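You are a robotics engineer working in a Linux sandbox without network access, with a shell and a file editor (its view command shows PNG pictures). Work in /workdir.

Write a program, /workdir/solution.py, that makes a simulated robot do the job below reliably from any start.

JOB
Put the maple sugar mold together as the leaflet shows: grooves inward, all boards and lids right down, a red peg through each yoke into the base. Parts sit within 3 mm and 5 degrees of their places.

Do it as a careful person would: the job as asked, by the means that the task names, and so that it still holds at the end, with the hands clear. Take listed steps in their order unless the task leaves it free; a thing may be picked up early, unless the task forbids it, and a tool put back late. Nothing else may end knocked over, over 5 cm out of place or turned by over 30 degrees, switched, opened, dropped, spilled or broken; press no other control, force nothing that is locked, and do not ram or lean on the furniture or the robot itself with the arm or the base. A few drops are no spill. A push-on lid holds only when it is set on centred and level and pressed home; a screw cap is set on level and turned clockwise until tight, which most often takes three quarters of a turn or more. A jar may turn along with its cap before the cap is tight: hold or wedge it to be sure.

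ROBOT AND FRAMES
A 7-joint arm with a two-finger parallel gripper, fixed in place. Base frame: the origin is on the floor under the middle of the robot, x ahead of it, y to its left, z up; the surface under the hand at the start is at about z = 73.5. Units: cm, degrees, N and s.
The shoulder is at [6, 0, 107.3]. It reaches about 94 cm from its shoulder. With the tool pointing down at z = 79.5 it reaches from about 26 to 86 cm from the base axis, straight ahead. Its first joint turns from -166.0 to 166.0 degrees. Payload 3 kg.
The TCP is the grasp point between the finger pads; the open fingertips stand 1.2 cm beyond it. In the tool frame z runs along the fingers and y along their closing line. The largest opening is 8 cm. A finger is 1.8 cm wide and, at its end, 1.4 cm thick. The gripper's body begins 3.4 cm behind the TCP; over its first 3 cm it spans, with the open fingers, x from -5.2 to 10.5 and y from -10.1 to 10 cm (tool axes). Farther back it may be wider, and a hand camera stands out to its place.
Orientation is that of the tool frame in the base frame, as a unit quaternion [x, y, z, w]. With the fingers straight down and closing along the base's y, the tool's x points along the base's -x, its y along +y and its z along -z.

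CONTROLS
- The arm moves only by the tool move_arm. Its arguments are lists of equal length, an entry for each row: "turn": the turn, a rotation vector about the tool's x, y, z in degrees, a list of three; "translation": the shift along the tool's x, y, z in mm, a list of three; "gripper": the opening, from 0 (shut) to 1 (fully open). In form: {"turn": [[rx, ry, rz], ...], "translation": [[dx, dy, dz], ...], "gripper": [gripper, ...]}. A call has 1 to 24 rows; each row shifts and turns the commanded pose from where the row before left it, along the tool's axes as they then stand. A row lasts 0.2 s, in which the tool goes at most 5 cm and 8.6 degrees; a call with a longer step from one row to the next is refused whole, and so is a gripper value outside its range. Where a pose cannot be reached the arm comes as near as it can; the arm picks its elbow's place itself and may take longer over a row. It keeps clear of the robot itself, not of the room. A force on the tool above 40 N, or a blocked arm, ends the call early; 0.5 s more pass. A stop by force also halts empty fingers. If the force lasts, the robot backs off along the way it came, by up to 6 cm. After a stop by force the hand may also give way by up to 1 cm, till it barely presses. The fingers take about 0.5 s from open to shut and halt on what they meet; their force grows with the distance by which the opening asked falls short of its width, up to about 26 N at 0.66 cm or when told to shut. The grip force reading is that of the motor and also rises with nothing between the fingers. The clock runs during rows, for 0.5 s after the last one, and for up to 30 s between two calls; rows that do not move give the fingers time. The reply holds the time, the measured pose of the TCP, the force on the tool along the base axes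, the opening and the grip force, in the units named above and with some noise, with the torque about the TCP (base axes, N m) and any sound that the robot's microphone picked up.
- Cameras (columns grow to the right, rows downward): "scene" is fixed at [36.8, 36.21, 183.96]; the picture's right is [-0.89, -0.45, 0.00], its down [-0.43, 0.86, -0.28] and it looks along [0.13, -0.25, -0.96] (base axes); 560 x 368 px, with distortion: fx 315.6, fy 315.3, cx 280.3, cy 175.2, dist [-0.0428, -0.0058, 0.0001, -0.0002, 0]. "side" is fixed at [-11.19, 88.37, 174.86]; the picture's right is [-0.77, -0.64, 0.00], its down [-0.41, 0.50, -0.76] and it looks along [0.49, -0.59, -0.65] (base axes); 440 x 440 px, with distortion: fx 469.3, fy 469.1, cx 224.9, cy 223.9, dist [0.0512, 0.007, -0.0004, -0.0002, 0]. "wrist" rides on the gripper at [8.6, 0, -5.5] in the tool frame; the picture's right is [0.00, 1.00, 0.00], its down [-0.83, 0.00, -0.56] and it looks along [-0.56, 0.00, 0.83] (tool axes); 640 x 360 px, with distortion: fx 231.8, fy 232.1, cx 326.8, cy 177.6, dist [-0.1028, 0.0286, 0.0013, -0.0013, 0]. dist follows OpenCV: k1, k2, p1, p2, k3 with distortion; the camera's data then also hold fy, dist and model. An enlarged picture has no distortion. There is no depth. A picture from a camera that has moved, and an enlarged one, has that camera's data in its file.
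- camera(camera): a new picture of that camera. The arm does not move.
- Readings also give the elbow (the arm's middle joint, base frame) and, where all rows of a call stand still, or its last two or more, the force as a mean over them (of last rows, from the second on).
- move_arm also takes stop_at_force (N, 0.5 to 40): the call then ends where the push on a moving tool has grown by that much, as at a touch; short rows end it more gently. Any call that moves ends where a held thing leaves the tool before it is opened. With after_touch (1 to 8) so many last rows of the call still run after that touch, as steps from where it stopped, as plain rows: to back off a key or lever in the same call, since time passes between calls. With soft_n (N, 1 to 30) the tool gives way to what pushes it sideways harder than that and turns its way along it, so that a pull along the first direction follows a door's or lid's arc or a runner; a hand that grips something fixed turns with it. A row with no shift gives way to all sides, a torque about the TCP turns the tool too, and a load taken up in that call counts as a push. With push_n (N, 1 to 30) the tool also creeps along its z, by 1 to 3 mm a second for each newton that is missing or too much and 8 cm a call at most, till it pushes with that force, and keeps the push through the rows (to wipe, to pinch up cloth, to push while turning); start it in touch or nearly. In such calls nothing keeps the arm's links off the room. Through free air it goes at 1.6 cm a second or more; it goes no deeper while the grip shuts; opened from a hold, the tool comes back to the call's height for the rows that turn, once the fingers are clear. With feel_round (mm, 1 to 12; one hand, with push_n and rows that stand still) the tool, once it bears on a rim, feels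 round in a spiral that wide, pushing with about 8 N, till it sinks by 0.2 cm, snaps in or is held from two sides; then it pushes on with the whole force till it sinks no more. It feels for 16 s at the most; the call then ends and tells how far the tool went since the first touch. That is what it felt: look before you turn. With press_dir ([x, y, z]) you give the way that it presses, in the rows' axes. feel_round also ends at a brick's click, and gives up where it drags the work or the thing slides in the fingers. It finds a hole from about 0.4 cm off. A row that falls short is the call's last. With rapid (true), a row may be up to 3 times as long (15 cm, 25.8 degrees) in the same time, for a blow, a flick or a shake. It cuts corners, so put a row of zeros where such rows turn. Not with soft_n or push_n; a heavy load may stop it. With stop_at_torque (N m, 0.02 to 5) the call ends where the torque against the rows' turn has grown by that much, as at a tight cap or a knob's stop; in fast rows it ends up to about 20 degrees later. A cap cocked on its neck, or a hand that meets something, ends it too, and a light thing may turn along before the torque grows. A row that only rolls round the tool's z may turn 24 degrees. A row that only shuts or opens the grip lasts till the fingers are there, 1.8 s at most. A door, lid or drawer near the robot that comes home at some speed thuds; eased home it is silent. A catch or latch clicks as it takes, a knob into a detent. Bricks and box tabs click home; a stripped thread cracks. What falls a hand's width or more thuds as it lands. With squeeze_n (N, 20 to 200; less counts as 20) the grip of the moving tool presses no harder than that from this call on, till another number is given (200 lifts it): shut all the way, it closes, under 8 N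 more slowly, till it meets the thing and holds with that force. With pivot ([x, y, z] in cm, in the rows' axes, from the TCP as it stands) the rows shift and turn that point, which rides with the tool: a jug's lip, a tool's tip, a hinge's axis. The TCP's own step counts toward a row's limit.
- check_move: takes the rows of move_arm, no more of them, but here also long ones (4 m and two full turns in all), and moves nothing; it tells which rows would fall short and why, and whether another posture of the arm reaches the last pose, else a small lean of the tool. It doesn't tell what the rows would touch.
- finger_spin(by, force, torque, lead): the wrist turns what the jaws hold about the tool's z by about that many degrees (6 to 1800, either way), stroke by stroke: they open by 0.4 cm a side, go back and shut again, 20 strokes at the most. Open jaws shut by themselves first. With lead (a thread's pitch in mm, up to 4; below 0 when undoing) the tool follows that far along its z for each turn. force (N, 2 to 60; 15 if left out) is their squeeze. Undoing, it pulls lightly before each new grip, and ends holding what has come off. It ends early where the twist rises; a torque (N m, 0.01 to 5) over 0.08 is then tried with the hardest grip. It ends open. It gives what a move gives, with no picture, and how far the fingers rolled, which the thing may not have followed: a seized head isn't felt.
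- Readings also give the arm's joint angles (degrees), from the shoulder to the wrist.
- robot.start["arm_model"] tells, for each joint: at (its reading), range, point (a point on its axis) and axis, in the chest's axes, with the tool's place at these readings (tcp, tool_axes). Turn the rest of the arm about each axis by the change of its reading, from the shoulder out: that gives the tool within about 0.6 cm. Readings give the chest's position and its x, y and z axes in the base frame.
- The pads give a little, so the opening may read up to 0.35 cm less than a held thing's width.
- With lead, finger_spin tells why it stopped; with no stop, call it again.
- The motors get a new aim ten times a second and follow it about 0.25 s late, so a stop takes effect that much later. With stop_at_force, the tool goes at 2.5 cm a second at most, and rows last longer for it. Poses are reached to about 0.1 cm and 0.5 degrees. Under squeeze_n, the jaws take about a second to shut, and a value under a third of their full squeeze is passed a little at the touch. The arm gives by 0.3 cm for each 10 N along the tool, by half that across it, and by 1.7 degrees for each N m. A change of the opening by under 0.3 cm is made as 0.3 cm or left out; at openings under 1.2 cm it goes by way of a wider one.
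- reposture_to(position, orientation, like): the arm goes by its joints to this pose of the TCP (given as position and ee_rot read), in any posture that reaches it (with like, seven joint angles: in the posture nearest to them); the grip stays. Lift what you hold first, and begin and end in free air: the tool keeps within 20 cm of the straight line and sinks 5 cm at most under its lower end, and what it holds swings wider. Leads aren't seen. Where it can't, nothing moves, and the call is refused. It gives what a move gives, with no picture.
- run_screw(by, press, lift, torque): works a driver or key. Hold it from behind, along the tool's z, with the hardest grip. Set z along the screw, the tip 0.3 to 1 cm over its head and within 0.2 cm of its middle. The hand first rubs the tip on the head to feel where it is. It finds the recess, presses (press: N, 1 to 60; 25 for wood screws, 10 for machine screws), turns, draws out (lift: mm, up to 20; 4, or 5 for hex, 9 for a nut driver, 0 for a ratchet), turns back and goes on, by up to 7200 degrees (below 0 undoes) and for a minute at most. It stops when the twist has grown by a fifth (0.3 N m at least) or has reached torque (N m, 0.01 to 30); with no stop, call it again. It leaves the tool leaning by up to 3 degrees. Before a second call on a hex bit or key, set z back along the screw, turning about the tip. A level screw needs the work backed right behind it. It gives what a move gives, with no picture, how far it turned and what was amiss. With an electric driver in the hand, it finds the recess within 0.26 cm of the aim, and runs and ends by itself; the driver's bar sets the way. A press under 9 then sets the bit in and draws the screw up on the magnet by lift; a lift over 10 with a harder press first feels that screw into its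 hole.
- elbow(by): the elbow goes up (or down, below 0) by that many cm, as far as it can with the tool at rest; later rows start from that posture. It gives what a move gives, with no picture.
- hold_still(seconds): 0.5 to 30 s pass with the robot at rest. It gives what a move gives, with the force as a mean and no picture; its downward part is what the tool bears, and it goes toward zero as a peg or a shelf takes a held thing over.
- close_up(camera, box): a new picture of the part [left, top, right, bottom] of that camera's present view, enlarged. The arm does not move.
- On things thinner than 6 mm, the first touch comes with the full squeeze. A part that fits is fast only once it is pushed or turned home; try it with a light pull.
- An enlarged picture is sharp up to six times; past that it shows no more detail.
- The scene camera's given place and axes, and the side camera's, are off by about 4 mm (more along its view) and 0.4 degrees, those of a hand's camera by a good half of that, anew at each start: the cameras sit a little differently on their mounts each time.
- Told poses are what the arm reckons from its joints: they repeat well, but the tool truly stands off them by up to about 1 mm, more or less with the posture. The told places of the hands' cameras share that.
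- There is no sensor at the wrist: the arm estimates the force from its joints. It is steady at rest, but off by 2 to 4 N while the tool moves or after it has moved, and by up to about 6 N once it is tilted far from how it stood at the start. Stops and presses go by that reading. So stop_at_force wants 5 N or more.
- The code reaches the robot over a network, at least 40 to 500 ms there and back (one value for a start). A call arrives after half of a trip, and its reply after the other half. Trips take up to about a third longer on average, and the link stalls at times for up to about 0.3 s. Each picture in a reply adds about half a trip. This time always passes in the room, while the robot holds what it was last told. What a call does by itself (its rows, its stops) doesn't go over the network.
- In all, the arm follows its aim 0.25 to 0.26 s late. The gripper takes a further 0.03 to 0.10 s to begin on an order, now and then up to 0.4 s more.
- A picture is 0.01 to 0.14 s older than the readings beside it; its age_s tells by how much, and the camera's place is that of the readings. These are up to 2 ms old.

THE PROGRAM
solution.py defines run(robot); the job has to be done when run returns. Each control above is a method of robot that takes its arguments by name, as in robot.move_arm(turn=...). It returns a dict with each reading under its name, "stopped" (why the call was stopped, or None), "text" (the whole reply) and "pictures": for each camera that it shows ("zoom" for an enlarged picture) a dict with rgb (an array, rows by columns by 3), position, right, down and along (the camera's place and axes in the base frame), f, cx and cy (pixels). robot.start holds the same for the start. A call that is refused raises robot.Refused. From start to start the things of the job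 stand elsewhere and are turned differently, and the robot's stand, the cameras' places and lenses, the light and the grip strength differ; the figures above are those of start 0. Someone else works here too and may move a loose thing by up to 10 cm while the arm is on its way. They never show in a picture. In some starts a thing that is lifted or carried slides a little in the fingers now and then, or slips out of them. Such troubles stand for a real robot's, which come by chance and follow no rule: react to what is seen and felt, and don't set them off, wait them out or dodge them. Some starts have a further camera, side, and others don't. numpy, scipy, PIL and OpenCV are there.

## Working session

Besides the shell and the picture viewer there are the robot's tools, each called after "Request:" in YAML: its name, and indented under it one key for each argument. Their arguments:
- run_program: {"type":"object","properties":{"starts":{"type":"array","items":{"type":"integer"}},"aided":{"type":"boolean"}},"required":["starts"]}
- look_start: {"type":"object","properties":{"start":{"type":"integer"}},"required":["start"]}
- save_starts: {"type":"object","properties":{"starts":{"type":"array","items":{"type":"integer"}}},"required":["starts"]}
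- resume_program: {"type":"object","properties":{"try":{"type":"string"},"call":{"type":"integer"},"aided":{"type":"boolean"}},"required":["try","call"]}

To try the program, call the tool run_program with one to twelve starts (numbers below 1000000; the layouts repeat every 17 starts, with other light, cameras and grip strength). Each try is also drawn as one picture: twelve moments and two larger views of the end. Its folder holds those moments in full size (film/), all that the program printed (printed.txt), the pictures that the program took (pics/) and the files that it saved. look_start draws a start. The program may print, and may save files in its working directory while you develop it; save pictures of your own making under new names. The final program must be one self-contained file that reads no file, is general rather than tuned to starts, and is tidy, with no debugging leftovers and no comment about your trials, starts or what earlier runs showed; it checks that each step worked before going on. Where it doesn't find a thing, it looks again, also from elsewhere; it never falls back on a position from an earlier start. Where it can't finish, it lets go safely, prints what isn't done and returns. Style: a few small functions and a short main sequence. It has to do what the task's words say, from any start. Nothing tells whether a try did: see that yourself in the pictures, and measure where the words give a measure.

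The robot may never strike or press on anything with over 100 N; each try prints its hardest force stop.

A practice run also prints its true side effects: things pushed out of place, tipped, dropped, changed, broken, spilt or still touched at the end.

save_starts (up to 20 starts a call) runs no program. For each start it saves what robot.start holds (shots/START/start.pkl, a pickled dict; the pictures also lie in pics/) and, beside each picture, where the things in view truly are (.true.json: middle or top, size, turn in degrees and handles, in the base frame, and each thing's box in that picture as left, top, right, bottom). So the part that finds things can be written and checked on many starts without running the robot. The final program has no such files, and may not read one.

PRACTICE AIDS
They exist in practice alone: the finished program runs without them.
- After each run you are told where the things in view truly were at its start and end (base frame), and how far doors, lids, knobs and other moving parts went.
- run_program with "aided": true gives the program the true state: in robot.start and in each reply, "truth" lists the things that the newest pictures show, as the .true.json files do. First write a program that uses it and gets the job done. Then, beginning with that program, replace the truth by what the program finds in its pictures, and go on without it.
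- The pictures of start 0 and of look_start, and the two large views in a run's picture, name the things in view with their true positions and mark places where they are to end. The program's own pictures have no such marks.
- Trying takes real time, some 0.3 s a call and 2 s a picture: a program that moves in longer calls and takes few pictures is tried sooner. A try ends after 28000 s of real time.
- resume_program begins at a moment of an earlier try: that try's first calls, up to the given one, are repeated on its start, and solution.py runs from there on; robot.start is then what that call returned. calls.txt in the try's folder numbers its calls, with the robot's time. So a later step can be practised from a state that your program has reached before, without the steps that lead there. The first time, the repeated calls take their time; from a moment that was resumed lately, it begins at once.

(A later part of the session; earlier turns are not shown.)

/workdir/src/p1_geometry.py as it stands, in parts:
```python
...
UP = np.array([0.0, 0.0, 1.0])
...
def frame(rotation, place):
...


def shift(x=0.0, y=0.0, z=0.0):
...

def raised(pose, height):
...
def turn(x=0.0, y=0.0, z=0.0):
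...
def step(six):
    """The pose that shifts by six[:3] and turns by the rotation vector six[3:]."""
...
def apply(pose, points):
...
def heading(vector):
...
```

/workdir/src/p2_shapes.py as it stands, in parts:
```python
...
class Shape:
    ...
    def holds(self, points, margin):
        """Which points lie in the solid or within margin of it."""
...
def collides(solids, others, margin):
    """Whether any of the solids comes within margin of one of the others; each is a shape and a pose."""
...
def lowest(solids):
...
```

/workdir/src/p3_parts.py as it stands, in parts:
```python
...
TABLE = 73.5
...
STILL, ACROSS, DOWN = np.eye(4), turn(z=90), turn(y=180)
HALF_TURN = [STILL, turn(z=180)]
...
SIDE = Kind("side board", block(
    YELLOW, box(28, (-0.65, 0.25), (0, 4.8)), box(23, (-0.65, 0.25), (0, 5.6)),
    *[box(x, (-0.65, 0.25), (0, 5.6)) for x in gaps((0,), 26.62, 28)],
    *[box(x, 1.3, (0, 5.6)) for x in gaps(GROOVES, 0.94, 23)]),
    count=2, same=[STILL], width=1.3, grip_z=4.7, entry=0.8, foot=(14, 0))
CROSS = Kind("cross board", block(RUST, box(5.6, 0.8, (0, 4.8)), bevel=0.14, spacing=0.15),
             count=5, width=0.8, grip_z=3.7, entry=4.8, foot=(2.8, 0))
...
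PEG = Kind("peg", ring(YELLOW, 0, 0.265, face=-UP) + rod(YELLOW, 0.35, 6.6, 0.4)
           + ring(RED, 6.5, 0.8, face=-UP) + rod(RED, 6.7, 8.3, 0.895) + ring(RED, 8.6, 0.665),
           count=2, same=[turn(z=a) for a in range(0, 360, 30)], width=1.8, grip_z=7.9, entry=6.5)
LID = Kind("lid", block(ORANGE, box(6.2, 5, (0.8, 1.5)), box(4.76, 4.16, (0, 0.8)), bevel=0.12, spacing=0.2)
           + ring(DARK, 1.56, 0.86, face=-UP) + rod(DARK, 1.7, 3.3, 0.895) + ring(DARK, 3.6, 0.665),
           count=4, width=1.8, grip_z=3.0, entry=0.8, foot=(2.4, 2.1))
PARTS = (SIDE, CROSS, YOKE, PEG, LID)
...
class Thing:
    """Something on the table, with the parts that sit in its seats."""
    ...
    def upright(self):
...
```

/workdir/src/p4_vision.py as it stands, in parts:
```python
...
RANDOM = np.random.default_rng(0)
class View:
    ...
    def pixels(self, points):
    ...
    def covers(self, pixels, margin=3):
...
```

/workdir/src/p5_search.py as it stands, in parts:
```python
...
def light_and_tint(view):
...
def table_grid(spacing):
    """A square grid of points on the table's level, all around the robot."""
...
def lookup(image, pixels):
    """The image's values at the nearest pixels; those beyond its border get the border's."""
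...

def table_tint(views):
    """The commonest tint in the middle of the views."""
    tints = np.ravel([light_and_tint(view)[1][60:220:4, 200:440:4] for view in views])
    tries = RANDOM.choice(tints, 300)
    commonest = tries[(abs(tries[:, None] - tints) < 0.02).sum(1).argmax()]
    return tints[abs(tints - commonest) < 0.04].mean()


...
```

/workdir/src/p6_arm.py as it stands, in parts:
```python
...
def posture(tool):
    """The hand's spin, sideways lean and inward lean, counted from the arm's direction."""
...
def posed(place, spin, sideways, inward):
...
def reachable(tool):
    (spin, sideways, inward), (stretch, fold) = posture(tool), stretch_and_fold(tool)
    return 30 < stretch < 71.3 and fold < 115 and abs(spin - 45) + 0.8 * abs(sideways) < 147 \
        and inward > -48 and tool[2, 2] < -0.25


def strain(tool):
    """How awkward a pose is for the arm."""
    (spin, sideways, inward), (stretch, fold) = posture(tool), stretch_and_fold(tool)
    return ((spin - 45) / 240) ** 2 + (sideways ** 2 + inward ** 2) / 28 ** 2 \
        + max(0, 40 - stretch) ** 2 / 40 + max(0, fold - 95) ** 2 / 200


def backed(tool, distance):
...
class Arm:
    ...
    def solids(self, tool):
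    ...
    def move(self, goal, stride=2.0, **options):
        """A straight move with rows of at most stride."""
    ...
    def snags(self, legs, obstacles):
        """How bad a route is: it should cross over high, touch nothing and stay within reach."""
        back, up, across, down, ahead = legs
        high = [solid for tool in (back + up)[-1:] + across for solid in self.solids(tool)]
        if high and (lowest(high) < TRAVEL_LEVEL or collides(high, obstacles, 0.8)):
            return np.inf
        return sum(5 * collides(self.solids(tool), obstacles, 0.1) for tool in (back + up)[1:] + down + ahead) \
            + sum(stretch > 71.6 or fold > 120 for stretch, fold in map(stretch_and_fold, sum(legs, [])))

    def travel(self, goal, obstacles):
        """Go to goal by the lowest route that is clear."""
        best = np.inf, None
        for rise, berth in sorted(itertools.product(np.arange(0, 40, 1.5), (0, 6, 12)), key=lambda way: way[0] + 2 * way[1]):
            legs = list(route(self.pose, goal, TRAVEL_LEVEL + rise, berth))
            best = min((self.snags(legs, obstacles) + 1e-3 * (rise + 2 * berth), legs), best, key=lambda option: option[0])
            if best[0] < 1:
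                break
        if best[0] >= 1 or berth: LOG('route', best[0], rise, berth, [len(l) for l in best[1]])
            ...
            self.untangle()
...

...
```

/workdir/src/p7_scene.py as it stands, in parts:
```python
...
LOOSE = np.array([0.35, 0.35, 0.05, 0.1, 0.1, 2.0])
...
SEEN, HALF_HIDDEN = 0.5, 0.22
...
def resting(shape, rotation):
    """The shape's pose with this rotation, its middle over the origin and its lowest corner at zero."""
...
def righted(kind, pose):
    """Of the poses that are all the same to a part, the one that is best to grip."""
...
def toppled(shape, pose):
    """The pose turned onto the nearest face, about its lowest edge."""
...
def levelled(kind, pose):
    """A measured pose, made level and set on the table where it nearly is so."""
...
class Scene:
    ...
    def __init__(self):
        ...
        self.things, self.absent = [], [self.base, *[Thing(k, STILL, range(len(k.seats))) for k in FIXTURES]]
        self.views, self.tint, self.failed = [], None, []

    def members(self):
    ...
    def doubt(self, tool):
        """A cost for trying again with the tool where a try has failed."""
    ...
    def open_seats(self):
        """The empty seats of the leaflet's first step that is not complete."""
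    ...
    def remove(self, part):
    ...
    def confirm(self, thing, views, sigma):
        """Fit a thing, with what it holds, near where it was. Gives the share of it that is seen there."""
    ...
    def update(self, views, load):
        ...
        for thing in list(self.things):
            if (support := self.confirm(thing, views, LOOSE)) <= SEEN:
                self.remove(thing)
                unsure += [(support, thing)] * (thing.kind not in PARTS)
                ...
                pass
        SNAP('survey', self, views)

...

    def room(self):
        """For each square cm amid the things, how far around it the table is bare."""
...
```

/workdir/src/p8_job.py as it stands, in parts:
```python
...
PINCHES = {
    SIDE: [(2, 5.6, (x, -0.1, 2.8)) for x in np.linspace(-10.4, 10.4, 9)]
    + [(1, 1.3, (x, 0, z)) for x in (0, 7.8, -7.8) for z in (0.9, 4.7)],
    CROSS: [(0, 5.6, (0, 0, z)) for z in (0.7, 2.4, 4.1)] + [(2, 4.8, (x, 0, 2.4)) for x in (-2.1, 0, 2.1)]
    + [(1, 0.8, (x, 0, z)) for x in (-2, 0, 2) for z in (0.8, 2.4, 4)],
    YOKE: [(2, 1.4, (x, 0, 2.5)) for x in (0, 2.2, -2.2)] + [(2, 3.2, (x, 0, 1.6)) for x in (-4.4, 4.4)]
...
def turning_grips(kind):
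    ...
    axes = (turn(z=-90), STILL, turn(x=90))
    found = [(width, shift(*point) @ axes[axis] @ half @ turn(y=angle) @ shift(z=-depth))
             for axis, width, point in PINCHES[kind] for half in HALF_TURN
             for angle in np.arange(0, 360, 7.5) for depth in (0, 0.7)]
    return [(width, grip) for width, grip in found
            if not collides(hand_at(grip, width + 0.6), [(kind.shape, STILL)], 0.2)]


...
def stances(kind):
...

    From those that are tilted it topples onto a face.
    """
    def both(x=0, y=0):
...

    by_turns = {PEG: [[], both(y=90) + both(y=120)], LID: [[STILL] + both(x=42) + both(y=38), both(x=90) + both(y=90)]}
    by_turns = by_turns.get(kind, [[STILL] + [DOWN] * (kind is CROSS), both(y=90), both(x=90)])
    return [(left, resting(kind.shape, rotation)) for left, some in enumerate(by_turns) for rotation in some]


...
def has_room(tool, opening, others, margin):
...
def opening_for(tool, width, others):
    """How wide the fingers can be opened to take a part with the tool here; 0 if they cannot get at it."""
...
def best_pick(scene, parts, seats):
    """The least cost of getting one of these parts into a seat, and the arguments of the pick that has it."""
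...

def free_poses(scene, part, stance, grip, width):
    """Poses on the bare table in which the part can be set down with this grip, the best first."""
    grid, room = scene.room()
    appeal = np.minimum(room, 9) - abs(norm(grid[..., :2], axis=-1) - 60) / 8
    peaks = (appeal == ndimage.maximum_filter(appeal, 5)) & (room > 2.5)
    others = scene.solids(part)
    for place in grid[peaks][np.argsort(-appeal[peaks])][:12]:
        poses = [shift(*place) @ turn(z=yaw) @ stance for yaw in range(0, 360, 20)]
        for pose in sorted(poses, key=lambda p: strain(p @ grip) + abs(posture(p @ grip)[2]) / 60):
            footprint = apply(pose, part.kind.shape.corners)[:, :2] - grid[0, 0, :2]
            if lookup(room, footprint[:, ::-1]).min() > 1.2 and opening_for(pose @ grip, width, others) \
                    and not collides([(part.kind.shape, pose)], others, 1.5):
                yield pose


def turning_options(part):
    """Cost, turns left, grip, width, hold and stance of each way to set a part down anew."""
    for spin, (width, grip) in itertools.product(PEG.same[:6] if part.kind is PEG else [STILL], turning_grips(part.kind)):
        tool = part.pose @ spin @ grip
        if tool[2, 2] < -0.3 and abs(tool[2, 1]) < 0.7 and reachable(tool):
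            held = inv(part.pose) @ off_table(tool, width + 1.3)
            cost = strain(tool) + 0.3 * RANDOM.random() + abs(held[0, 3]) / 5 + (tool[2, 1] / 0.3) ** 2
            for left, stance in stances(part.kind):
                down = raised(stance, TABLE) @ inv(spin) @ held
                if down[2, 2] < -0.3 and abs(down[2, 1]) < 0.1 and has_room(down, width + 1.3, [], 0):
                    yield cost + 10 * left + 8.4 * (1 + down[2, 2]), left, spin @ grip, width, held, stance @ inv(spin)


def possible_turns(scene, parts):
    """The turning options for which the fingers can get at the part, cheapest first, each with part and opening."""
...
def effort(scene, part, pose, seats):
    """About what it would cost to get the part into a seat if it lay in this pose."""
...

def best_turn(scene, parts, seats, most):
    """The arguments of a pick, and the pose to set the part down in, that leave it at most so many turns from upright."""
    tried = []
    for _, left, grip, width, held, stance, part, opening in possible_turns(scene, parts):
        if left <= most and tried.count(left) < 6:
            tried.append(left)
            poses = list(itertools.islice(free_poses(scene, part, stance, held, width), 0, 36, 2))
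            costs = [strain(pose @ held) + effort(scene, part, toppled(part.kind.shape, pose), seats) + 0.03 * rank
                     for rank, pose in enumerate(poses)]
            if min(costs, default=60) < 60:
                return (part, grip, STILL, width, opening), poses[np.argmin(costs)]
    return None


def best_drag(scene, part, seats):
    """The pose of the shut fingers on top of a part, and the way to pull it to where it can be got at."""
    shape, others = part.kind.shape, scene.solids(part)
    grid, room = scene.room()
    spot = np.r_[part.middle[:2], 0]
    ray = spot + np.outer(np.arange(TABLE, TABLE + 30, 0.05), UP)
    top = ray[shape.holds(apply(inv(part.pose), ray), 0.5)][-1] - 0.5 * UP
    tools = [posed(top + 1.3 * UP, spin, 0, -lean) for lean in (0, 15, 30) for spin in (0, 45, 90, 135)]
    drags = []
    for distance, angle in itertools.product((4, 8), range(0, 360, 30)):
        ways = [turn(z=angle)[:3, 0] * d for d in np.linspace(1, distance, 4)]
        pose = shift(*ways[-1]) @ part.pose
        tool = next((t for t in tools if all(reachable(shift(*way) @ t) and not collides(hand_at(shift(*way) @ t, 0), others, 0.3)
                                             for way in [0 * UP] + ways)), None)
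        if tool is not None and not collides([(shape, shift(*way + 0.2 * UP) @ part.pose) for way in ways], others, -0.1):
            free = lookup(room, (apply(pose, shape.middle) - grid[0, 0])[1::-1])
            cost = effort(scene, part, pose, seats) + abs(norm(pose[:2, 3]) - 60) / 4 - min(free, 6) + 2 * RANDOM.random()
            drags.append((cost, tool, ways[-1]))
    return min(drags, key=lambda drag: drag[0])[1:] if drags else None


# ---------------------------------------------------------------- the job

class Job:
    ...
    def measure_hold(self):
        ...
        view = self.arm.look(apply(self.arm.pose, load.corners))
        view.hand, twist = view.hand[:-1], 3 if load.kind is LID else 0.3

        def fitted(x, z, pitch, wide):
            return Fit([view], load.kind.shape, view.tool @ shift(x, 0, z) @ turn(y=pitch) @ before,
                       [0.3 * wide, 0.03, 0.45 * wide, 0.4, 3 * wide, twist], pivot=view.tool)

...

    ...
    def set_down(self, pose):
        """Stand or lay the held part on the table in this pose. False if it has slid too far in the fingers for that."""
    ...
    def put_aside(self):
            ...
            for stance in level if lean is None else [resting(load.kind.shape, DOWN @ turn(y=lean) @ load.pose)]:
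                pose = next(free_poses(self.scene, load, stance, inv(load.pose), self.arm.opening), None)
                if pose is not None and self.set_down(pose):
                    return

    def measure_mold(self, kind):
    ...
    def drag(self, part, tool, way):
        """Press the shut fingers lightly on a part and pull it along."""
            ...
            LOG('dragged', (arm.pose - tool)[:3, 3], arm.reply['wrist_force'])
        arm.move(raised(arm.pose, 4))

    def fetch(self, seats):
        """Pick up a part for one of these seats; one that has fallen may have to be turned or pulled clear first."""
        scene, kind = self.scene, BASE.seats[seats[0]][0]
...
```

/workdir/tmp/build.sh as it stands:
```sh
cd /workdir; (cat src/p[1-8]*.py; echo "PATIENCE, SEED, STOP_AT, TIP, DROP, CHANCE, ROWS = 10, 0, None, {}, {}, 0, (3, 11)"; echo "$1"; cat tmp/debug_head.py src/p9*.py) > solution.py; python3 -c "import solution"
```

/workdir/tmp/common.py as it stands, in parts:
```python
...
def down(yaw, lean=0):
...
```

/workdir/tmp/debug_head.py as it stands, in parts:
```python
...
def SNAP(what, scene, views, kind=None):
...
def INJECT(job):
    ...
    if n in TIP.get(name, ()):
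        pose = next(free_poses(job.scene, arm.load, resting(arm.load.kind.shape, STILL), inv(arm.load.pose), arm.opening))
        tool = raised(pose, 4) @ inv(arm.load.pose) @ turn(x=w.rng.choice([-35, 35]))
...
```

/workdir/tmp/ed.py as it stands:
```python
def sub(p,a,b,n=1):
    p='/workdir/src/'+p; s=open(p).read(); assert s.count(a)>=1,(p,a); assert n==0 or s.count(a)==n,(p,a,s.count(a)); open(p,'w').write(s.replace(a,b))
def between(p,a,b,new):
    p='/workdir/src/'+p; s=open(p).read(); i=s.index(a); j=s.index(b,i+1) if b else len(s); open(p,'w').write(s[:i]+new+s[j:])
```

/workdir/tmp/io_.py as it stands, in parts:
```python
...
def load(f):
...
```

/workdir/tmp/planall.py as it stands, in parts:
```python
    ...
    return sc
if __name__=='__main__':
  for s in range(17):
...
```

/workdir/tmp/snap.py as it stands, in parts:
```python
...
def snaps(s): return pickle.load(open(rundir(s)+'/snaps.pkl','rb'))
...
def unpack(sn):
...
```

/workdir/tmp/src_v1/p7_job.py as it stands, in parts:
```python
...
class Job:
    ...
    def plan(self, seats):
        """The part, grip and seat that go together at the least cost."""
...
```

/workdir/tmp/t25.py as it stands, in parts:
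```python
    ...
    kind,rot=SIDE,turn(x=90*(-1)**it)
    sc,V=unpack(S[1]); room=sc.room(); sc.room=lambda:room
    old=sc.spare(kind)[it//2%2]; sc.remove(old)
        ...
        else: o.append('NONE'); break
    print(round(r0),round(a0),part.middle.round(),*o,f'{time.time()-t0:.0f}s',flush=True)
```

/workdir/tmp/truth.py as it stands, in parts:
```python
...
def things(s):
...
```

```bash
cd /workdir/tmp; python3 - <<'E'
from ed import *
between('p7_scene.py','    def room(self):',None,'''    @functools.cached_property
    def room(self):
        """Each square cm of the table, how far around it the table is bare, and how far it lies beyond the things."""
        grid = table_grid(1)
        bare = np.any([view.covers(view.pixels(grid))
                       & (abs(lookup(light_and_tint(view)[1], view.pixels(grid)) - self.tint) < 0.07)
                       for view in self.views], 0)
        cells = np.concatenate([(thing.corners - grid[0, 0])[:, 1::-1] for thing in self.things]).astype(np.int32)
        amid = cv2.fillConvexPoly(np.zeros(bare.shape, np.uint8), cv2.convexHull(cells), 1)
        beyond = ndimage.distance_transform_edt(amid == 0)
        return grid, ndimage.distance_transform_edt(bare & (beyond < 3)), beyond
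''')
sub('p7_scene.py','''    @functools.cached_property
    def room(self):''','''    def chart(self):''')
sub('p7_scene.py','''"""Each square cm of the table, how far around it the table is bare, and how far it lies beyond the things."""''',
 '''"""For each square cm: how far around it the table is bare, and how far it lies beyond all the things."""''')
sub('p7_scene.py','''        return grid, ndimage.distance_transform_edt(bare & (beyond < 3)), beyond
''','''        self.room, self.beyond = ndimage.distance_transform_edt(bare & (beyond < 3)), beyond
''')
sub('p7_scene.py','''self.views, self.tint, self.failed = [], None, []''','''self.views, self.failed, self.tint, self.room, self.beyond = [], [], None, None, None''')
sub('p7_scene.py','''        SNAP('survey', self, views)''','''        if self.things:
            self.chart()
        SNAP('survey', self, views)''')
sub('p7_scene.py','''            if (support := self.confirm(thing, views, LOOSE)) <= SEEN:
''','''            support = self.confirm(thing, views, LOOSE)
            if support <= (0.7 if thing.kind in PARTS and not thing.upright else SEEN):
''')
sub('p5_search.py','''def table_tint(''','''def charted(chart, points):
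    """The values at these points of a chart that has one for each point of table_grid(1)."""
    return lookup(chart, points[..., 1::-1] + 110)


def table_tint(''')
sub('p6_arm.py','''        + max(0, 40 - stretch) ** 2 / 40 + max(0, fold - 95) ** 2 / 200''','''        + max(0, 40 - stretch) ** 2 / 40 + max(0, fold - 95) ** 2 / 200 + max(0, inward - 20) ** 2 / 100''')
sub('p6_arm.py','''        best = np.inf, None
        for rise, berth in sorted(itertools.product(np.arange(0, 40, 1.5), (0, 6, 12)), key=lambda way: way[0] + 2 * way[1]):''',
'''        best, berths = (np.inf, None), (0, 6, 12) if max(self.pose[2, 2], goal[2, 2]) < -0.75 else (6, 12)
        for rise, berth in sorted(itertools.product(np.arange(0, 40, 1.5), berths), key=lambda way: way[0] + 2 * way[1]):''')
sub('p6_arm.py','collides(high, obstacles, 0.8)','collides(high, obstacles, 1.4)')
between('p8_job.py','''    by_turns = {PEG''','''    return [(left, resting''','''    on_end = [turn(x=0.45 * (kind is SIDE)) @ rotation for rotation in both(y=90)]
    by_turns = {PEG: [[], both(y=90) + both(y=120)], LID: [[STILL] + both(x=42) + both(y=38), both(x=90) + both(y=90)]}
    by_turns = by_turns.get(kind, [[STILL] + [DOWN] * (kind is CROSS), on_end, both(x=90)])
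''')
sub('p8_job.py','''    From those that are tilted it topples onto a face.
''','''    From those that are well tilted it topples onto a face; a side board on end leans a little toward its thin foot.
''')
between('p8_job.py','def free_poses(','def turning_options','''def free_poses(scene, part, stance, grip, width):
    """Cost and pose of ways to set the part down on the bare table with this grip, the best first."""
    shape, others = part.kind.shape, scene.solids(part)
    places, options = table_grid(1)[scene.room > 2], []
    for yaw in range(0, 360, 15):
        pose = turn(z=yaw) @ stance
        outline = apply(pose, shape.points[::len(shape.points) // 60])
        room = charted(scene.room, places[:, None] + outline).min(1)
        toppling = places[:, None] + np.outer((1, -1), pose[:3, 1]) * outline[:, 2].max()
        costs = abs(norm(places[:, :2], axis=1) - 62) / 10 + charted(scene.beyond, toppling).sum(1) / 2 \\
            + np.where(room > 1.2, 4 / (room + 1), np.inf)
        for _ in range(5):
            if costs.min(initial=np.inf) < np.inf:
                place = places[costs.argmin()]
                options.append((costs.min() + strain(shift(*place) @ pose @ grip), shift(*place) @ pose))
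                costs[norm(places - place, axis=1) < 7] = np.inf
    for cost, pose in sorted(options, key=lambda option: option[0]):
        if opening_for(pose @ grip, width, others) and not collides([(shape, pose)], others, 1.5):
            yield cost, pose


''')
between('p8_job.py','def best_turn(','# ---------------------------------------------------------------- the job','''def best_turn(scene, parts, seats, most):
    """The arguments of a pick, and the pose to set the part down in, that leave it at most so many turns from upright."""
    tried, plans = [], []
    for cost, left, grip, width, held, stance, part, opening in possible_turns(scene, parts):
        if left <= most and tried.count(left) < 6 and all(left <= plan[1] for plan in plans):
            tried.append(left)
            for more, pose in itertools.islice(free_poses(scene, part, stance, held, width), 20):
                rest = effort(scene, part, toppled(part.kind.shape, pose), seats)
                if rest < 60:
                    total = cost + scene.doubt(part.pose @ grip) + more + rest
                    plans.append((total, left, (part, grip, STILL, width, opening), pose))
    return min(plans, key=lambda plan: plan[0])[2:] if plans else None


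def best_drag(scene, part, seats):
    """The pose of the shut fingers on top of a part, and the way to pull it to where it can be got at."""
    shape, others = part.kind.shape, scene.solids(part)
    ray = part.middle + np.outer(np.arange(-3, 16, 0.05), UP)
    top = ray[shape.holds(apply(inv(part.pose), ray), 0.5)][-1] - 0.5 * UP
    tools = [posed(top + 1.3 * UP, spin, 0, -lean) for lean in (0, 15, 30, 45) for spin in range(0, 180, 30)]
    drags = []
    for distance, angle in itertools.product((3, 6, 10, 15), heading(part.pose[:, 0]) + np.arange(0, 360, 30)):
        ways = [turn(z=angle)[:3, 0] * d for d in np.arange(distance + 1)]
        pose = shift(*ways[-1]) @ part.pose
        if collides([(shape, shift(*way + 0.2 * UP) @ part.pose) for way in ways[1:]], others, -0.1) \\
                or charted(scene.beyond, apply(pose, shape.middle)) > 1:
            continue
        for tool in tools:
            if all(reachable(shift(*way) @ tool) and has_room(shift(*way) @ tool, 0, others, 0.3) for way in ways[::3]):
                free = min(charted(scene.room, apply(pose, shape.middle)), 6)
                cost = effort(scene, part, pose, seats) + abs(norm(pose[:2, 3]) - 60) / 4 - free / 2
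                drags.append((cost + 3 * RANDOM.random(), tool, ways[-1]))
                break
    return min(drags, key=lambda drag: drag[0])[1:] if drags else None


''')
sub('p8_job.py','''                pose = next(free_poses(self.scene, load, stance, inv(load.pose), self.arm.opening), None)
                if pose is not None and self.set_down(pose):
                    return
''','''                for _, pose in itertools.islice(free_poses(self.scene, load, stance, inv(load.pose), self.arm.opening), 1):
                    if self.set_down(pose):
                        return
''')
sub('p8_job.py','''        arm.move(raised(arm.pose, 4))

    def fetch''','''        arm.move(raised(arm.pose, 4))
        self.scene.remove(part)

    def fetch''')
E
sed -i 's/room=sc.room(); sc.room=lambda:room/sc.chart()/' t21.py t25.py t28.py
sed -i 's/next(free_poses(job.scene, arm.load, resting(arm.load.kind.shape, STILL), inv(arm.load.pose), arm.opening))/&[1]/' debug_head.py
cat > t28.py <<'E'
from snap import *
def desc(g): return np.array(posture(g)).round().astype(int).tolist()
def solve(sc,part):
    o=[]; t0=time.time(); seats=sc.open_seats(); kind=part.kind
    for it in range(6):
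        c,p=best_pick(sc,[part],seats)
        t=best_turn(sc,[part] if c>4 and not (p and part.upright) else [],seats,0 if p else 2)
        if t:
            (_,g,_,w,op),new=t; o.append((w,float(g[0,3].round()),desc(part.pose@g),desc(new@g),new[:2,3].round().astype(int).tolist())); part.pose=righted(kind,toppled(kind.shape,new))
        elif p: o.append(('PICK',float(round(c,1)),desc(part.pose@p[2]@p[1]))); break
        elif d:=best_drag(sc,part,seats): part.pose=shift(*d[1])@part.pose; o.append(('drag',d[1].round().tolist()[:2]))
        else: o.append('NONE'); break
    return ' '.join(map(str,o)).replace(', ',',')+f' {time.time()-t0:.0f}s'
if __name__=='__main__':
  for run,i,six in [('018_start15',8,0),('018_start6',4,[63.8,38.4,74.1,62.5,-78.8,-78.8]),('018_start3',5,[71.4,-5.6,74.1,-33.4,107.6,-107.6]),('018_start10',4,[69.5,30.9,76.2,81.5,37.5,37.7])]:
    sc,V=unpack(snaps(run)[i]) if run!='018_start3' and run!='018_start10' else unpack([s for s in snaps(run) if s['what']=='inspect'][0]); 
    if run in('018_start3','018_start10'): sc.views=unpack([s for s in snaps(run) if s['what']=='survey'][2])[0].views
    sc.chart()
    if six: sc.things.append(Thing(SIDE,levelled(SIDE,step(np.array(six)))))
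    part=sc.things[-1]
    if not six: part.pose=toppled(SIDE.shape,part.pose); part.pose=raised(part.pose,TABLE-lowest([(SIDE.shape,part.pose)]))
    print(run,solve(sc,part),flush=True)
E
python3 t28.py
```

```text
018_start15 NONE 1s
018_start6 ('drag',[-1.0,3.0]) (5.6,-3.0,[38,-14,18],[47,49,-46],[71,-4]) (1.3,-8.0,[-45,-42,-43],[3,-1,30],[62,-3]) ('PICK',0.1,[3,0,0]) 9s
018_start3 ('drag',[-1.0,-3.0]) (5.6,3.0,[45,-21,21],[-38,-37,-48],[69,-24]) (1.3,-0.0,[54,49,-35],[152,-14,-26],[59,-16]) ('PICK',0.3,[152,0,0]) 20s
018_start10 ('drag',[3.0,-1.0]) (5.6,-3.0,[27,8,-20],[-53,54,40],[61,-5]) ('PICK',12.1,[44,42,-43]) 5s
```

```bash
cd /workdir/tmp; cat > t29.py <<'E'
from t28 import *
sc,V=unpack(snaps('018_start15')[8]); sc.chart(); part=sc.things[-1]
pose=toppled(SIDE.shape,part.pose); pose=shift(60.9,43.7,TABLE)@resting(SIDE.shape,frame(pose[:3,:3],0)); part.pose=pose; print(heading(pose[:,0]))
print([m.kind.name for m in sc.members() if m is not part and collides([(SIDE.shape,pose)],[(m.kind.shape,m.pose)],0)])
for cost,left,grip,w,held,stance,part,op in list(possible_turns(sc,[part]))[:8]:
    P=list(free_poses(sc,part,stance,held,w)); print(left,grip[0,3],desc(part.pose@grip),len(P),[round(effort(sc,part,p,sc.open_seats())) for c,p in P[:8]])
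print(solve(sc,part))
cv2.imwrite('a.png',cv2.resize(np.clip(sc.room*25,0,255).astype(np.uint8)[140:215,60:190],None,fx=6,fy=6,interpolation=0))
E
python3 t29.py
```

```text
-99.87735455968215
[]
('drag',[-1.0,-6.0]) ('drag',[1.0,3.0]) ('drag',[-1.0,-3.0]) ('drag',[3.0,15.0]) ('drag',[-3.0,-15.0]) ('drag',[1.0,3.0]) 10s
```

View /workdir/tmp/a.png

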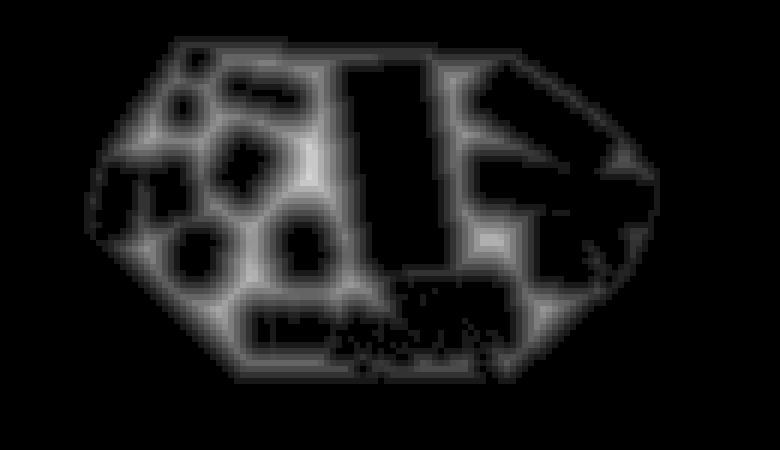

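```bash
cd /workdir/tmp; python3 - <<'E'
from ed import *
sub('p6_arm.py','''and inward > -48 and tool[2, 2] < -0.25''','''and inward > -48 and tool[2, 2] < 0.05 and backed(tool, 22)[2, 3] > TABLE + 11''')
between('p8_job.py','''    found = [(width, shift(*point)''','''    return [(width, grip) for''','''    found = [(width, shift(*point) @ axes[axis] @ half @ turn(y=angle) @ shift(z=-depth) @ turn(x=roll))
             for axis, width, point in PINCHES[kind] for half in HALF_TURN for angle in np.arange(0, 360, 7.5)
             for depth, roll in [(0, 0), (0.7, 0)] + [(0, 5), (0, -5)] * (kind is SIDE and width > 5)]
''')
sub('p8_job.py','''if down[2, 2] < -0.3 and abs(down[2, 1]) < 0.1 and''','''if down[2, 2] < 0.05 and abs(down[2, 1]) < 0.1 and backed(down, 22)[2, 3] > TABLE + 11 \\
                        and''')
sub('p8_job.py','''+ (tool[2, 1] / 0.3) ** 2''','''+ abs(tool[2, 1]) / 0.15''')
sub('p8_job.py','''yield cost + 10 * left + 8.4 * (1 + down[2, 2])''','''yield cost + 12 * left + 8.4 * (1 + down[2, 2])''')
sub('p8_job.py','''[0.3 * wide, 0.03, 0.45 * wide, 0.4, 3 * wide, twist]''','''[0.3 * wide, 0.03, 0.45 * wide, roll, 3 * wide, twist]''')
sub('p8_job.py','''        view.hand, twist = view.hand[:-1], 3 if load.kind is LID else 0.3
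''','''        view.hand, roll, twist = view.hand[:-1], 2 if self.arm.opening > 3 else 0.4, 3 if load.kind is LID else 0.3
''')
E
python3 t29.py & python3 t28.py > o1.txt; wait; cat o1.txt
```

```text
-99.87735455968215
[]
1 5.200000000000001 [45, 4, 4] 17 [24, 24, 24, 24, 25, 25, 24, 24]
1 7.799999999999999 [46, 3, 4] 17 [24, 24, 24, 24, 24, 24, 24, 24]
1 10.4 [48, 3, 4] 17 [25, 24, 24, 24, 24, 25, 24, 24]
2 5.200000000000001 [45, 4, 4] 0 []
2 7.799999999999999 [46, 3, 4] 0 []
2 10.4 [48, 3, 4] 0 []
(5.6,5.0,[45,4,4],[118,-79,-42],[63,-2]) ('PICK',13.0,[41,39,-46]) 9s
018_start15 (5.6,5.0,[45,4,4],[118,-79,-42],[63,-2]) ('PICK',13.0,[41,39,-46]) 10s
018_start6 (5.6,3.0,[43,4,3],[123,-75,-48],[60,-6]) ('PICK',9.4,[45,48,-48]) 6s
018_start3 (5.6,0.0,[40,-11,20],[-49,-50,-46],[70,-24]) (1.3,-0.0,[39,38,-47],[152,-14,-26],[59,-16]) ('PICK',0.3,[152,0,0]) 16s
018_start10 (5.6,0.0,[24,-4,16],[51,59,-45],[53,27]) ('PICK',14.8,[-47,38,36]) 15s
```

```bash
cd /workdir/tmp; bash build.sh "DROP={'side board':(1,)}; STOP_AT='cross board'; PATIENCE=8"
```

```text
(no output)
```

Request:
run_program:
  starts: [16,6,15,3,10]

```text
start 16: the program ran to its end; ended at 307 s after 136 calls; force stops 0; side effects: none; picture: runs/019_start16/film.png
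truly, at the start (base frame, cm): sugar mold base middle [52.3, 22.1, 74.7], turned 25.0 degrees; grooved side board middle [65.2, 50.1, 76.9], turned -94.0 degrees; grooved side board middle [59.8, 50.5, 76.9], turned 86.0 degrees; cross board middle [46.2, 59.0, 76.5], turned -87.0 degrees; cross board middle [46.5, 54.8, 76.5], turned -87.0 degrees; cross board middle [46.7, 50.7, 76.5], turned -87.0 degrees; cross board middle [47.0, 46.5, 76.5], turned -87.0 degrees; cross board middle [47.2, 42.3, 76.5], turned -87.0 degrees; dark yoke middle [44.9, 0.9, 75.1], turned -32.0 degrees; red peg middle [42.1, -20.9, 78.4], turned -122.0 degrees; dark yoke middle [42.4, -9.9, 75.1], turned 101.0 degrees; red peg middle [46.3, -23.5, 78.4], turned -122.0 degrees; press lid middle [55.3, 1.5, 75.3], turned -79.0 degrees; press lid middle [54.2, -12.2, 75.3], turned -122.0 degrees; press lid middle [65.2, -5.1, 75.3], turned -127.0 degrees; press lid middle [76.3, -16.3, 75.3], turned -81.0 degrees
truly, at the end (base frame, cm): sugar mold base middle [52.5, 22.3, 74.7], turned 25.0 degrees; grooved side board middle [51.3, 25.1, 77.9], turned 25.0 degrees; grooved side board middle [54.0, 19.4, 77.9], turned -155.0 degrees; cross board middle [62.1, -14.1, 76.3], turned -180.0 degrees; cross board middle [46.5, 54.8, 76.5], turned -87.0 degrees; cross board middle [46.7, 50.7, 76.5], turned -87.0 degrees; cross board middle [47.0, 46.5, 76.5], turned -87.0 degrees; cross board middle [47.2, 42.3, 76.5], turned -87.0 degrees; dark yoke middle [44.9, 0.9, 75.1], turned -32.0 degrees; red peg middle [42.1, -20.9, 78.4], turned -122.0 degrees; dark yoke middle [42.4, -9.9, 75.1], turned 101.0 degrees; red peg middle [46.3, -23.5, 78.4], turned -122.0 degrees; press lid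 middle [55.3, 1.5, 75.3], turned -79.0 degrees; press lid middle [54.2, -12.2, 75.3], turned -122.0 degrees; press lid middle [65.2, -5.1, 75.3], turned -127.0 degrees; press lid middle [76.3, -16.3, 75.3], turned -81.0 degrees
99 0 the side board fell out of the fingers
done 2 307.2

start 6: the program ran to its end; ended at 1098 s after 430 calls; force stops 0; side effects: mould side2 on the floor; mould side2 was dropped, not set down; picture: runs/019_start6/film.png
truly, at the start (base frame, cm): sugar mold base middle [62.1, 11.0, 74.7], turned 16.0 degrees; grooved side board middle [74.9, 43.9, 76.9], turned -95.0 degrees; grooved side board middle [69.5, 44.4, 76.9], turned 85.0 degrees; cross board middle [51.0, 42.1, 76.5], turned -94.0 degrees; cross board middle [50.7, 38.0, 76.5], turned -94.0 degrees; cross board middle [50.4, 33.8, 76.5], turned -94.0 degrees; cross board middle [50.2, 29.6, 76.5], turned -94.0 degrees; cross board middle [49.9, 25.4, 76.5], turned -94.0 degrees; dark yoke middle [49.2, -11.2, 75.1], turned 102.0 degrees; red peg middle [62.5, -33.2, 78.4], turned -72.0 degrees; dark yoke middle [53.2, -19.7, 75.1], turned -95.0 degrees; red peg middle [67.2, -31.6, 78.4], turned -72.0 degrees; press lid middle [63.1, -10.7, 75.3], turned -69.0 degrees; press lid middle [67.1, -22.6, 75.3], turned -97.0 degrees; press lid middle [81.9, -10.7, 75.3], turned -68.0 degrees; press lid middle [79.7, -20.9, 75.3], turned -114.0 degrees
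truly, at the end (base frame, cm): sugar mold base middle [62.2, 13.4, 74.7], turned 10.0 degrees; grooved side board middle [62.7, 10.2, 77.9], turned -170.0 degrees; grooved side board middle [25.6, -21.0, 0.6], turned 71.0 degrees; cross board middle [51.0, 42.1, 76.5], turned -94.0 degrees; cross board middle [50.7, 38.0, 76.5], turned -94.0 degrees; cross board middle [50.4, 33.8, 76.5], turned -94.0 degrees; cross board middle [50.2, 29.6, 76.5], turned -94.0 degrees; cross board middle [49.9, 25.4, 76.5], turned -94.0 degrees; dark yoke middle [49.0, -10.2, 74.3], turned -78.0 degrees; red peg middle [62.5, -33.2, 78.4], turned -72.0 degrees; dark yoke middle [53.1, -20.0, 75.1], turned -98.0 degrees; red peg middle [67.2, -31.6, 78.4], turned -72.0 degrees; press lid middle [63.1, -15.1, 75.3], turned -35.0 degrees; press lid middle [67.1, -22.6, 75.3], turned -97.0 degrees; press lid middle [81.9, -10.7, 75.3], turned -68.0 degrees; press lid middle [79.7, -20.9, 75.3], turned -114.0 degrees
83 0 the side board fell out of the fingers
196 0 the side board is not where it was
326 0 the side board is not where it was
457 0 the side board is not where it was
595 0 the arm was stopped on its way
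772 1 no side board can be got at
918 1 no side board can be got at
1079 1 no side board can be got at
done 1 1097.9

start 15: the program ran to its end; ended at 692 s after 261 calls; force stops 0; side effects: none; picture: runs/019_start15/film.png
truly, at the start (base frame, cm): sugar mold base middle [56.9, 15.7, 74.7], turned 8.0 degrees; grooved side board middle [72.5, 45.9, 76.9], turned -91.0 degrees; grooved side board middle [67.1, 45.9, 76.9], turned 89.0 degrees; cross board middle [54.3, 47.0, 76.5], turned -125.0 degrees; cross board middle [51.9, 43.6, 76.5], turned -125.0 degrees; cross board middle [49.4, 40.1, 76.5], turned -125.0 degrees; cross board middle [47.0, 36.7, 76.5], turned -125.0 degrees; cross board middle [44.6, 33.3, 76.5], turned -125.0 degrees; dark yoke middle [45.2, -6.2, 75.1], turned 169.0 degrees; red peg middle [60.5, -30.1, 78.4], turned -103.0 degrees; dark yoke middle [43.5, -18.6, 75.1], turned -103.0 degrees; red peg middle [65.3, -31.3, 78.4], turned -103.0 degrees; press lid middle [57.2, -9.7, 75.3], turned -120.0 degrees; press lid middle [61.2, -21.9, 75.3], turned -78.0 degrees; press lid middle [70.6, 0.5, 75.3], turned -74.0 degrees; press lid middle [71.3, -17.2, 75.3], turned -110.0 degrees
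truly, at the end (base frame, cm): sugar mold base middle [53.7, 29.7, 74.7], turned -6.0 degrees; grooved side board middle [53.9, 32.9, 77.9], turned -6.0 degrees; grooved side board middle [53.3, 26.5, 77.9], turned 174.0 degrees; cross board middle [56.1, 52.4, 76.5], turned -135.0 degrees; cross board middle [53.1, 49.4, 76.5], turned -135.0 degrees; cross board middle [50.1, 46.4, 76.5], turned -135.0 degrees; cross board middle [47.2, 43.4, 76.5], turned -135.0 degrees; cross board middle [62.1, 5.1, 75.9], turned 135.0 degrees; dark yoke middle [45.2, -6.2, 75.1], turned 169.0 degrees; red peg middle [60.5, -30.1, 78.4], turned -103.0 degrees; dark yoke middle [43.5, -18.6, 75.1], turned -103.0 degrees; red peg middle [65.3, -31.3, 78.4], turned -103.0 degrees; press lid middle [57.2, -9.7, 75.3], turned -120.0 degrees; press lid middle [61.2, -21.9, 75.3], turned -78.0 degrees; press lid middle [70.6, 0.5, 75.3], turned -74.0 degrees; press lid middle [71.3, -17.2, 75.3], turned -110.0 degrees
97 0 the side board fell out of the fingers
218 0 the arm was stopped on its way
366 0 the side board is not where it was
done 2 691.6

start 3: the program ran to its end; ended at 220 s after 122 calls; force stops 0; side effects: none; picture: runs/019_start3/film.png
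truly, at the start (base frame, cm): sugar mold base middle [53.9, -26.1, 74.7], turned 126.0 degrees; grooved side board middle [84.5, -16.2, 76.9], turned -137.0 degrees; grooved side board middle [80.7, -12.3, 76.9], turned 43.0 degrees; cross board middle [69.3, 5.3, 76.5], turned -142.0 degrees; cross board middle [65.9, 2.7, 76.5], turned -142.0 degrees; cross board middle [62.6, 0.1, 76.5], turned -142.0 degrees; cross board middle [59.3, -2.5, 76.5], turned -142.0 degrees; cross board middle [56.0, -5.1, 76.5], turned -142.0 degrees; dark yoke middle [29.3, -27.8, 75.1], turned 128.0 degrees; red peg middle [20.4, -44.9, 78.4], turned -116.0 degrees; dark yoke middle [25.0, -37.0, 75.1], turned -146.0 degrees; red peg middle [24.9, -47.0, 78.4], turned -116.0 degrees; press lid middle [38.8, -37.1, 75.3], turned -161.0 degrees; press lid middle [38.4, -51.6, 75.3], turned -130.0 degrees; press lid middle [47.9, -49.8, 75.3], turned -153.0 degrees; press lid middle [50.1, -60.7, 75.3], turned 0.0 degrees
truly, at the end (base frame, cm): sugar mold base middle [53.9, -26.1, 74.7], turned 126.0 degrees; grooved side board middle [51.2, -27.9, 77.9], turned 126.0 degrees; grooved side board middle [56.4, -24.2, 77.9], turned -54.0 degrees; cross board middle [44.0, -43.3, 76.3], turned 105.0 degrees; cross board middle [65.9, 2.7, 76.5], turned -142.0 degrees; cross board middle [62.6, 0.1, 76.5], turned -142.0 degrees; cross board middle [59.3, -2.5, 76.5], turned -142.0 degrees; cross board middle [56.0, -5.1, 76.5], turned -142.0 degrees; dark yoke middle [29.3, -27.8, 75.1], turned 128.0 degrees; red peg middle [20.4, -44.9, 78.4], turned -116.0 degrees; dark yoke middle [25.0, -37.0, 75.1], turned -146.0 degrees; red peg middle [24.9, -47.0, 78.4], turned -116.0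 degrees; press lid middle [38.8, -37.1, 75.3], turned -161.0 degrees; press lid middle [38.4, -51.6, 75.3], turned -130.0 degrees; press lid middle [47.9, -49.8, 75.3], turned -153.0 degrees; press lid middle [50.1, -60.7, 75.3], turned 0.0 degrees
80 0 the side board fell out of the fingers
done 2 220.1

start 10: the program ran to its end; ended at 731 s after 308 calls; force stops 1, the hardest at 43 N; side effects: none; picture: runs/019_start10/film.png
truly, at the start (base frame, cm): sugar mold base middle [61.3, 13.2, 74.7], turned -155.0 degrees; grooved side board middle [72.3, 42.5, 76.9], turned -91.0 degrees; grooved side board middle [66.9, 42.6, 76.9], turned 89.0 degrees; cross board middle [57.8, 52.9, 76.5], turned -109.0 degrees; cross board middle [56.5, 48.9, 76.5], turned -109.0 degrees; cross board middle [55.1, 44.9, 76.5], turned -109.0 degrees; cross board middle [53.8, 40.9, 76.5], turned -109.0 degrees; cross board middle [52.5, 36.9, 76.5], turned -109.0 degrees; dark yoke middle [50.2, -4.8, 75.1], turned -82.0 degrees; red peg middle [65.5, -22.6, 78.4], turned -122.0 degrees; dark yoke middle [51.8, -16.9, 75.1], turned -122.0 degrees; red peg middle [69.8, -25.2, 78.4], turned -122.0 degrees; press lid middle [67.7, -6.7, 75.3], turned -76.0 degrees; press lid middle [63.3, -14.7, 75.3], turned -88.0 degrees; press lid middle [84.7, -5.9, 75.3], turned -90.0 degrees; press lid middle [80.2, -14.5, 75.3], turned -70.0 degrees
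truly, at the end (base frame, cm): sugar mold base middle [60.3, 14.9, 74.7], turned -161.0 degrees; grooved side board middle [61.3, 11.9, 77.9], turned -161.0 degrees; grooved side board middle [59.4, 17.9, 77.9], turned 19.0 degrees; cross board middle [57.8, 52.9, 76.5], turned -109.0 degrees; cross board middle [62.1, -1.1, 75.9], turned -180.0 degrees; cross board middle [55.1, 44.9, 76.5], turned -109.0 degrees; cross board middle [53.8, 40.9, 76.5], turned -109.0 degrees; cross board middle [52.5, 36.9, 76.5], turned -109.0 degrees; dark yoke middle [50.8, -6.9, 74.3], turned 96.0 degrees; red peg middle [65.5, -22.6, 78.4], turned -122.0 degrees; dark yoke middle [51.8, -16.9, 75.1], turned -122.0 degrees; red peg middle [69.8, -25.2, 78.4], turned -122.0 degrees; press lid middle [75.4, -6.6, 75.3], turned -73.0 degrees; press lid middle [63.3, -14.7, 75.3], turned -88.0 degrees; press lid middle [84.7, -5.9, 75.3], turned -90.0 degrees; press lid middle [80.2, -14.5, 75.3], turned -70.0 degrees
85 0 the side board fell out of the fingers
251 0 the arm was stopped on its way
273 0 the arm fell short
430 1 the side board is not where it was
654 2 the arm fell short
done 2 730.9
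```

```bash
cd /workdir; ls; ls runs | tail -30; wc -l src/*; cat tmp/build.sh; cat tmp/lq.sh; cat tmp/lg.sh
```

```text
pics
runs
shots
solution.py
src
start0
tmp
013_start4
013_start8
014_start3
014_start4
014_start8
015_start2
015_start7
015_start8
015_start9
016_start11
016_start12
016_start13
016_start14
017_start0
017_start1
017_start10
017_start15
017_start5
017_start6
018_start10
018_start15
018_start16
018_start3
018_start5
018_start6
019_start10
019_start15
019_start16
019_start3
019_start6
   77 src/p1_geometry.py
  123 src/p2_shapes.py
  108 src/p3_parts.py
  147 src/p4_vision.py
  152 src/p5_search.py
  172 src/p6_arm.py
  180 src/p7_scene.py
  568 src/p8_job.py
   21 src/p9_main.py
 1548 total
cd /workdir; (cat src/p[1-8]*.py; echo "PATIENCE, SEED, STOP_AT, TIP, DROP, CHANCE, ROWS = 10, 0, None, {}, {}, 0, (3, 11)"; echo "$1"; cat tmp/debug_head.py src/p9*.py) > solution.py; python3 -c "import solution"
#!/bin/bash
# usage: lq.sh RUNSUFFIX FROM_TROUBLE TO_TROUBLE : terse log
bash /workdir/tmp/lg.sh $1 '^settle\|^  part\|^sits\|^find\|^confirm\|^calib\|^mount\|^slid\|^enter\|^snap.*survey\|^snap.*inspect\|^gap\|^hold\|^grip\|^STOP.*force on\|^down\|^touch\|^press' | sed 's/np.float64//g; s/\(\.[0-9]\)[0-9]*/\1/g; s/-0\.0\? /0 /g; s/\. / /g; s/=== //; s/ board//' | awk -v a=${2:-0} -v b=${3:-99} '/TROUBLE/{c++} c>=a && c<=b'
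#!/bin/bash
# usage: lg.sh RUNSUFFIX [grep -v pattern]
d=$(ls -d /workdir/runs/*$1 | tail -1); grep -v "${2:-^settle\|^confirm\|^  part}" $d/log.txt | cut -c1-190
```

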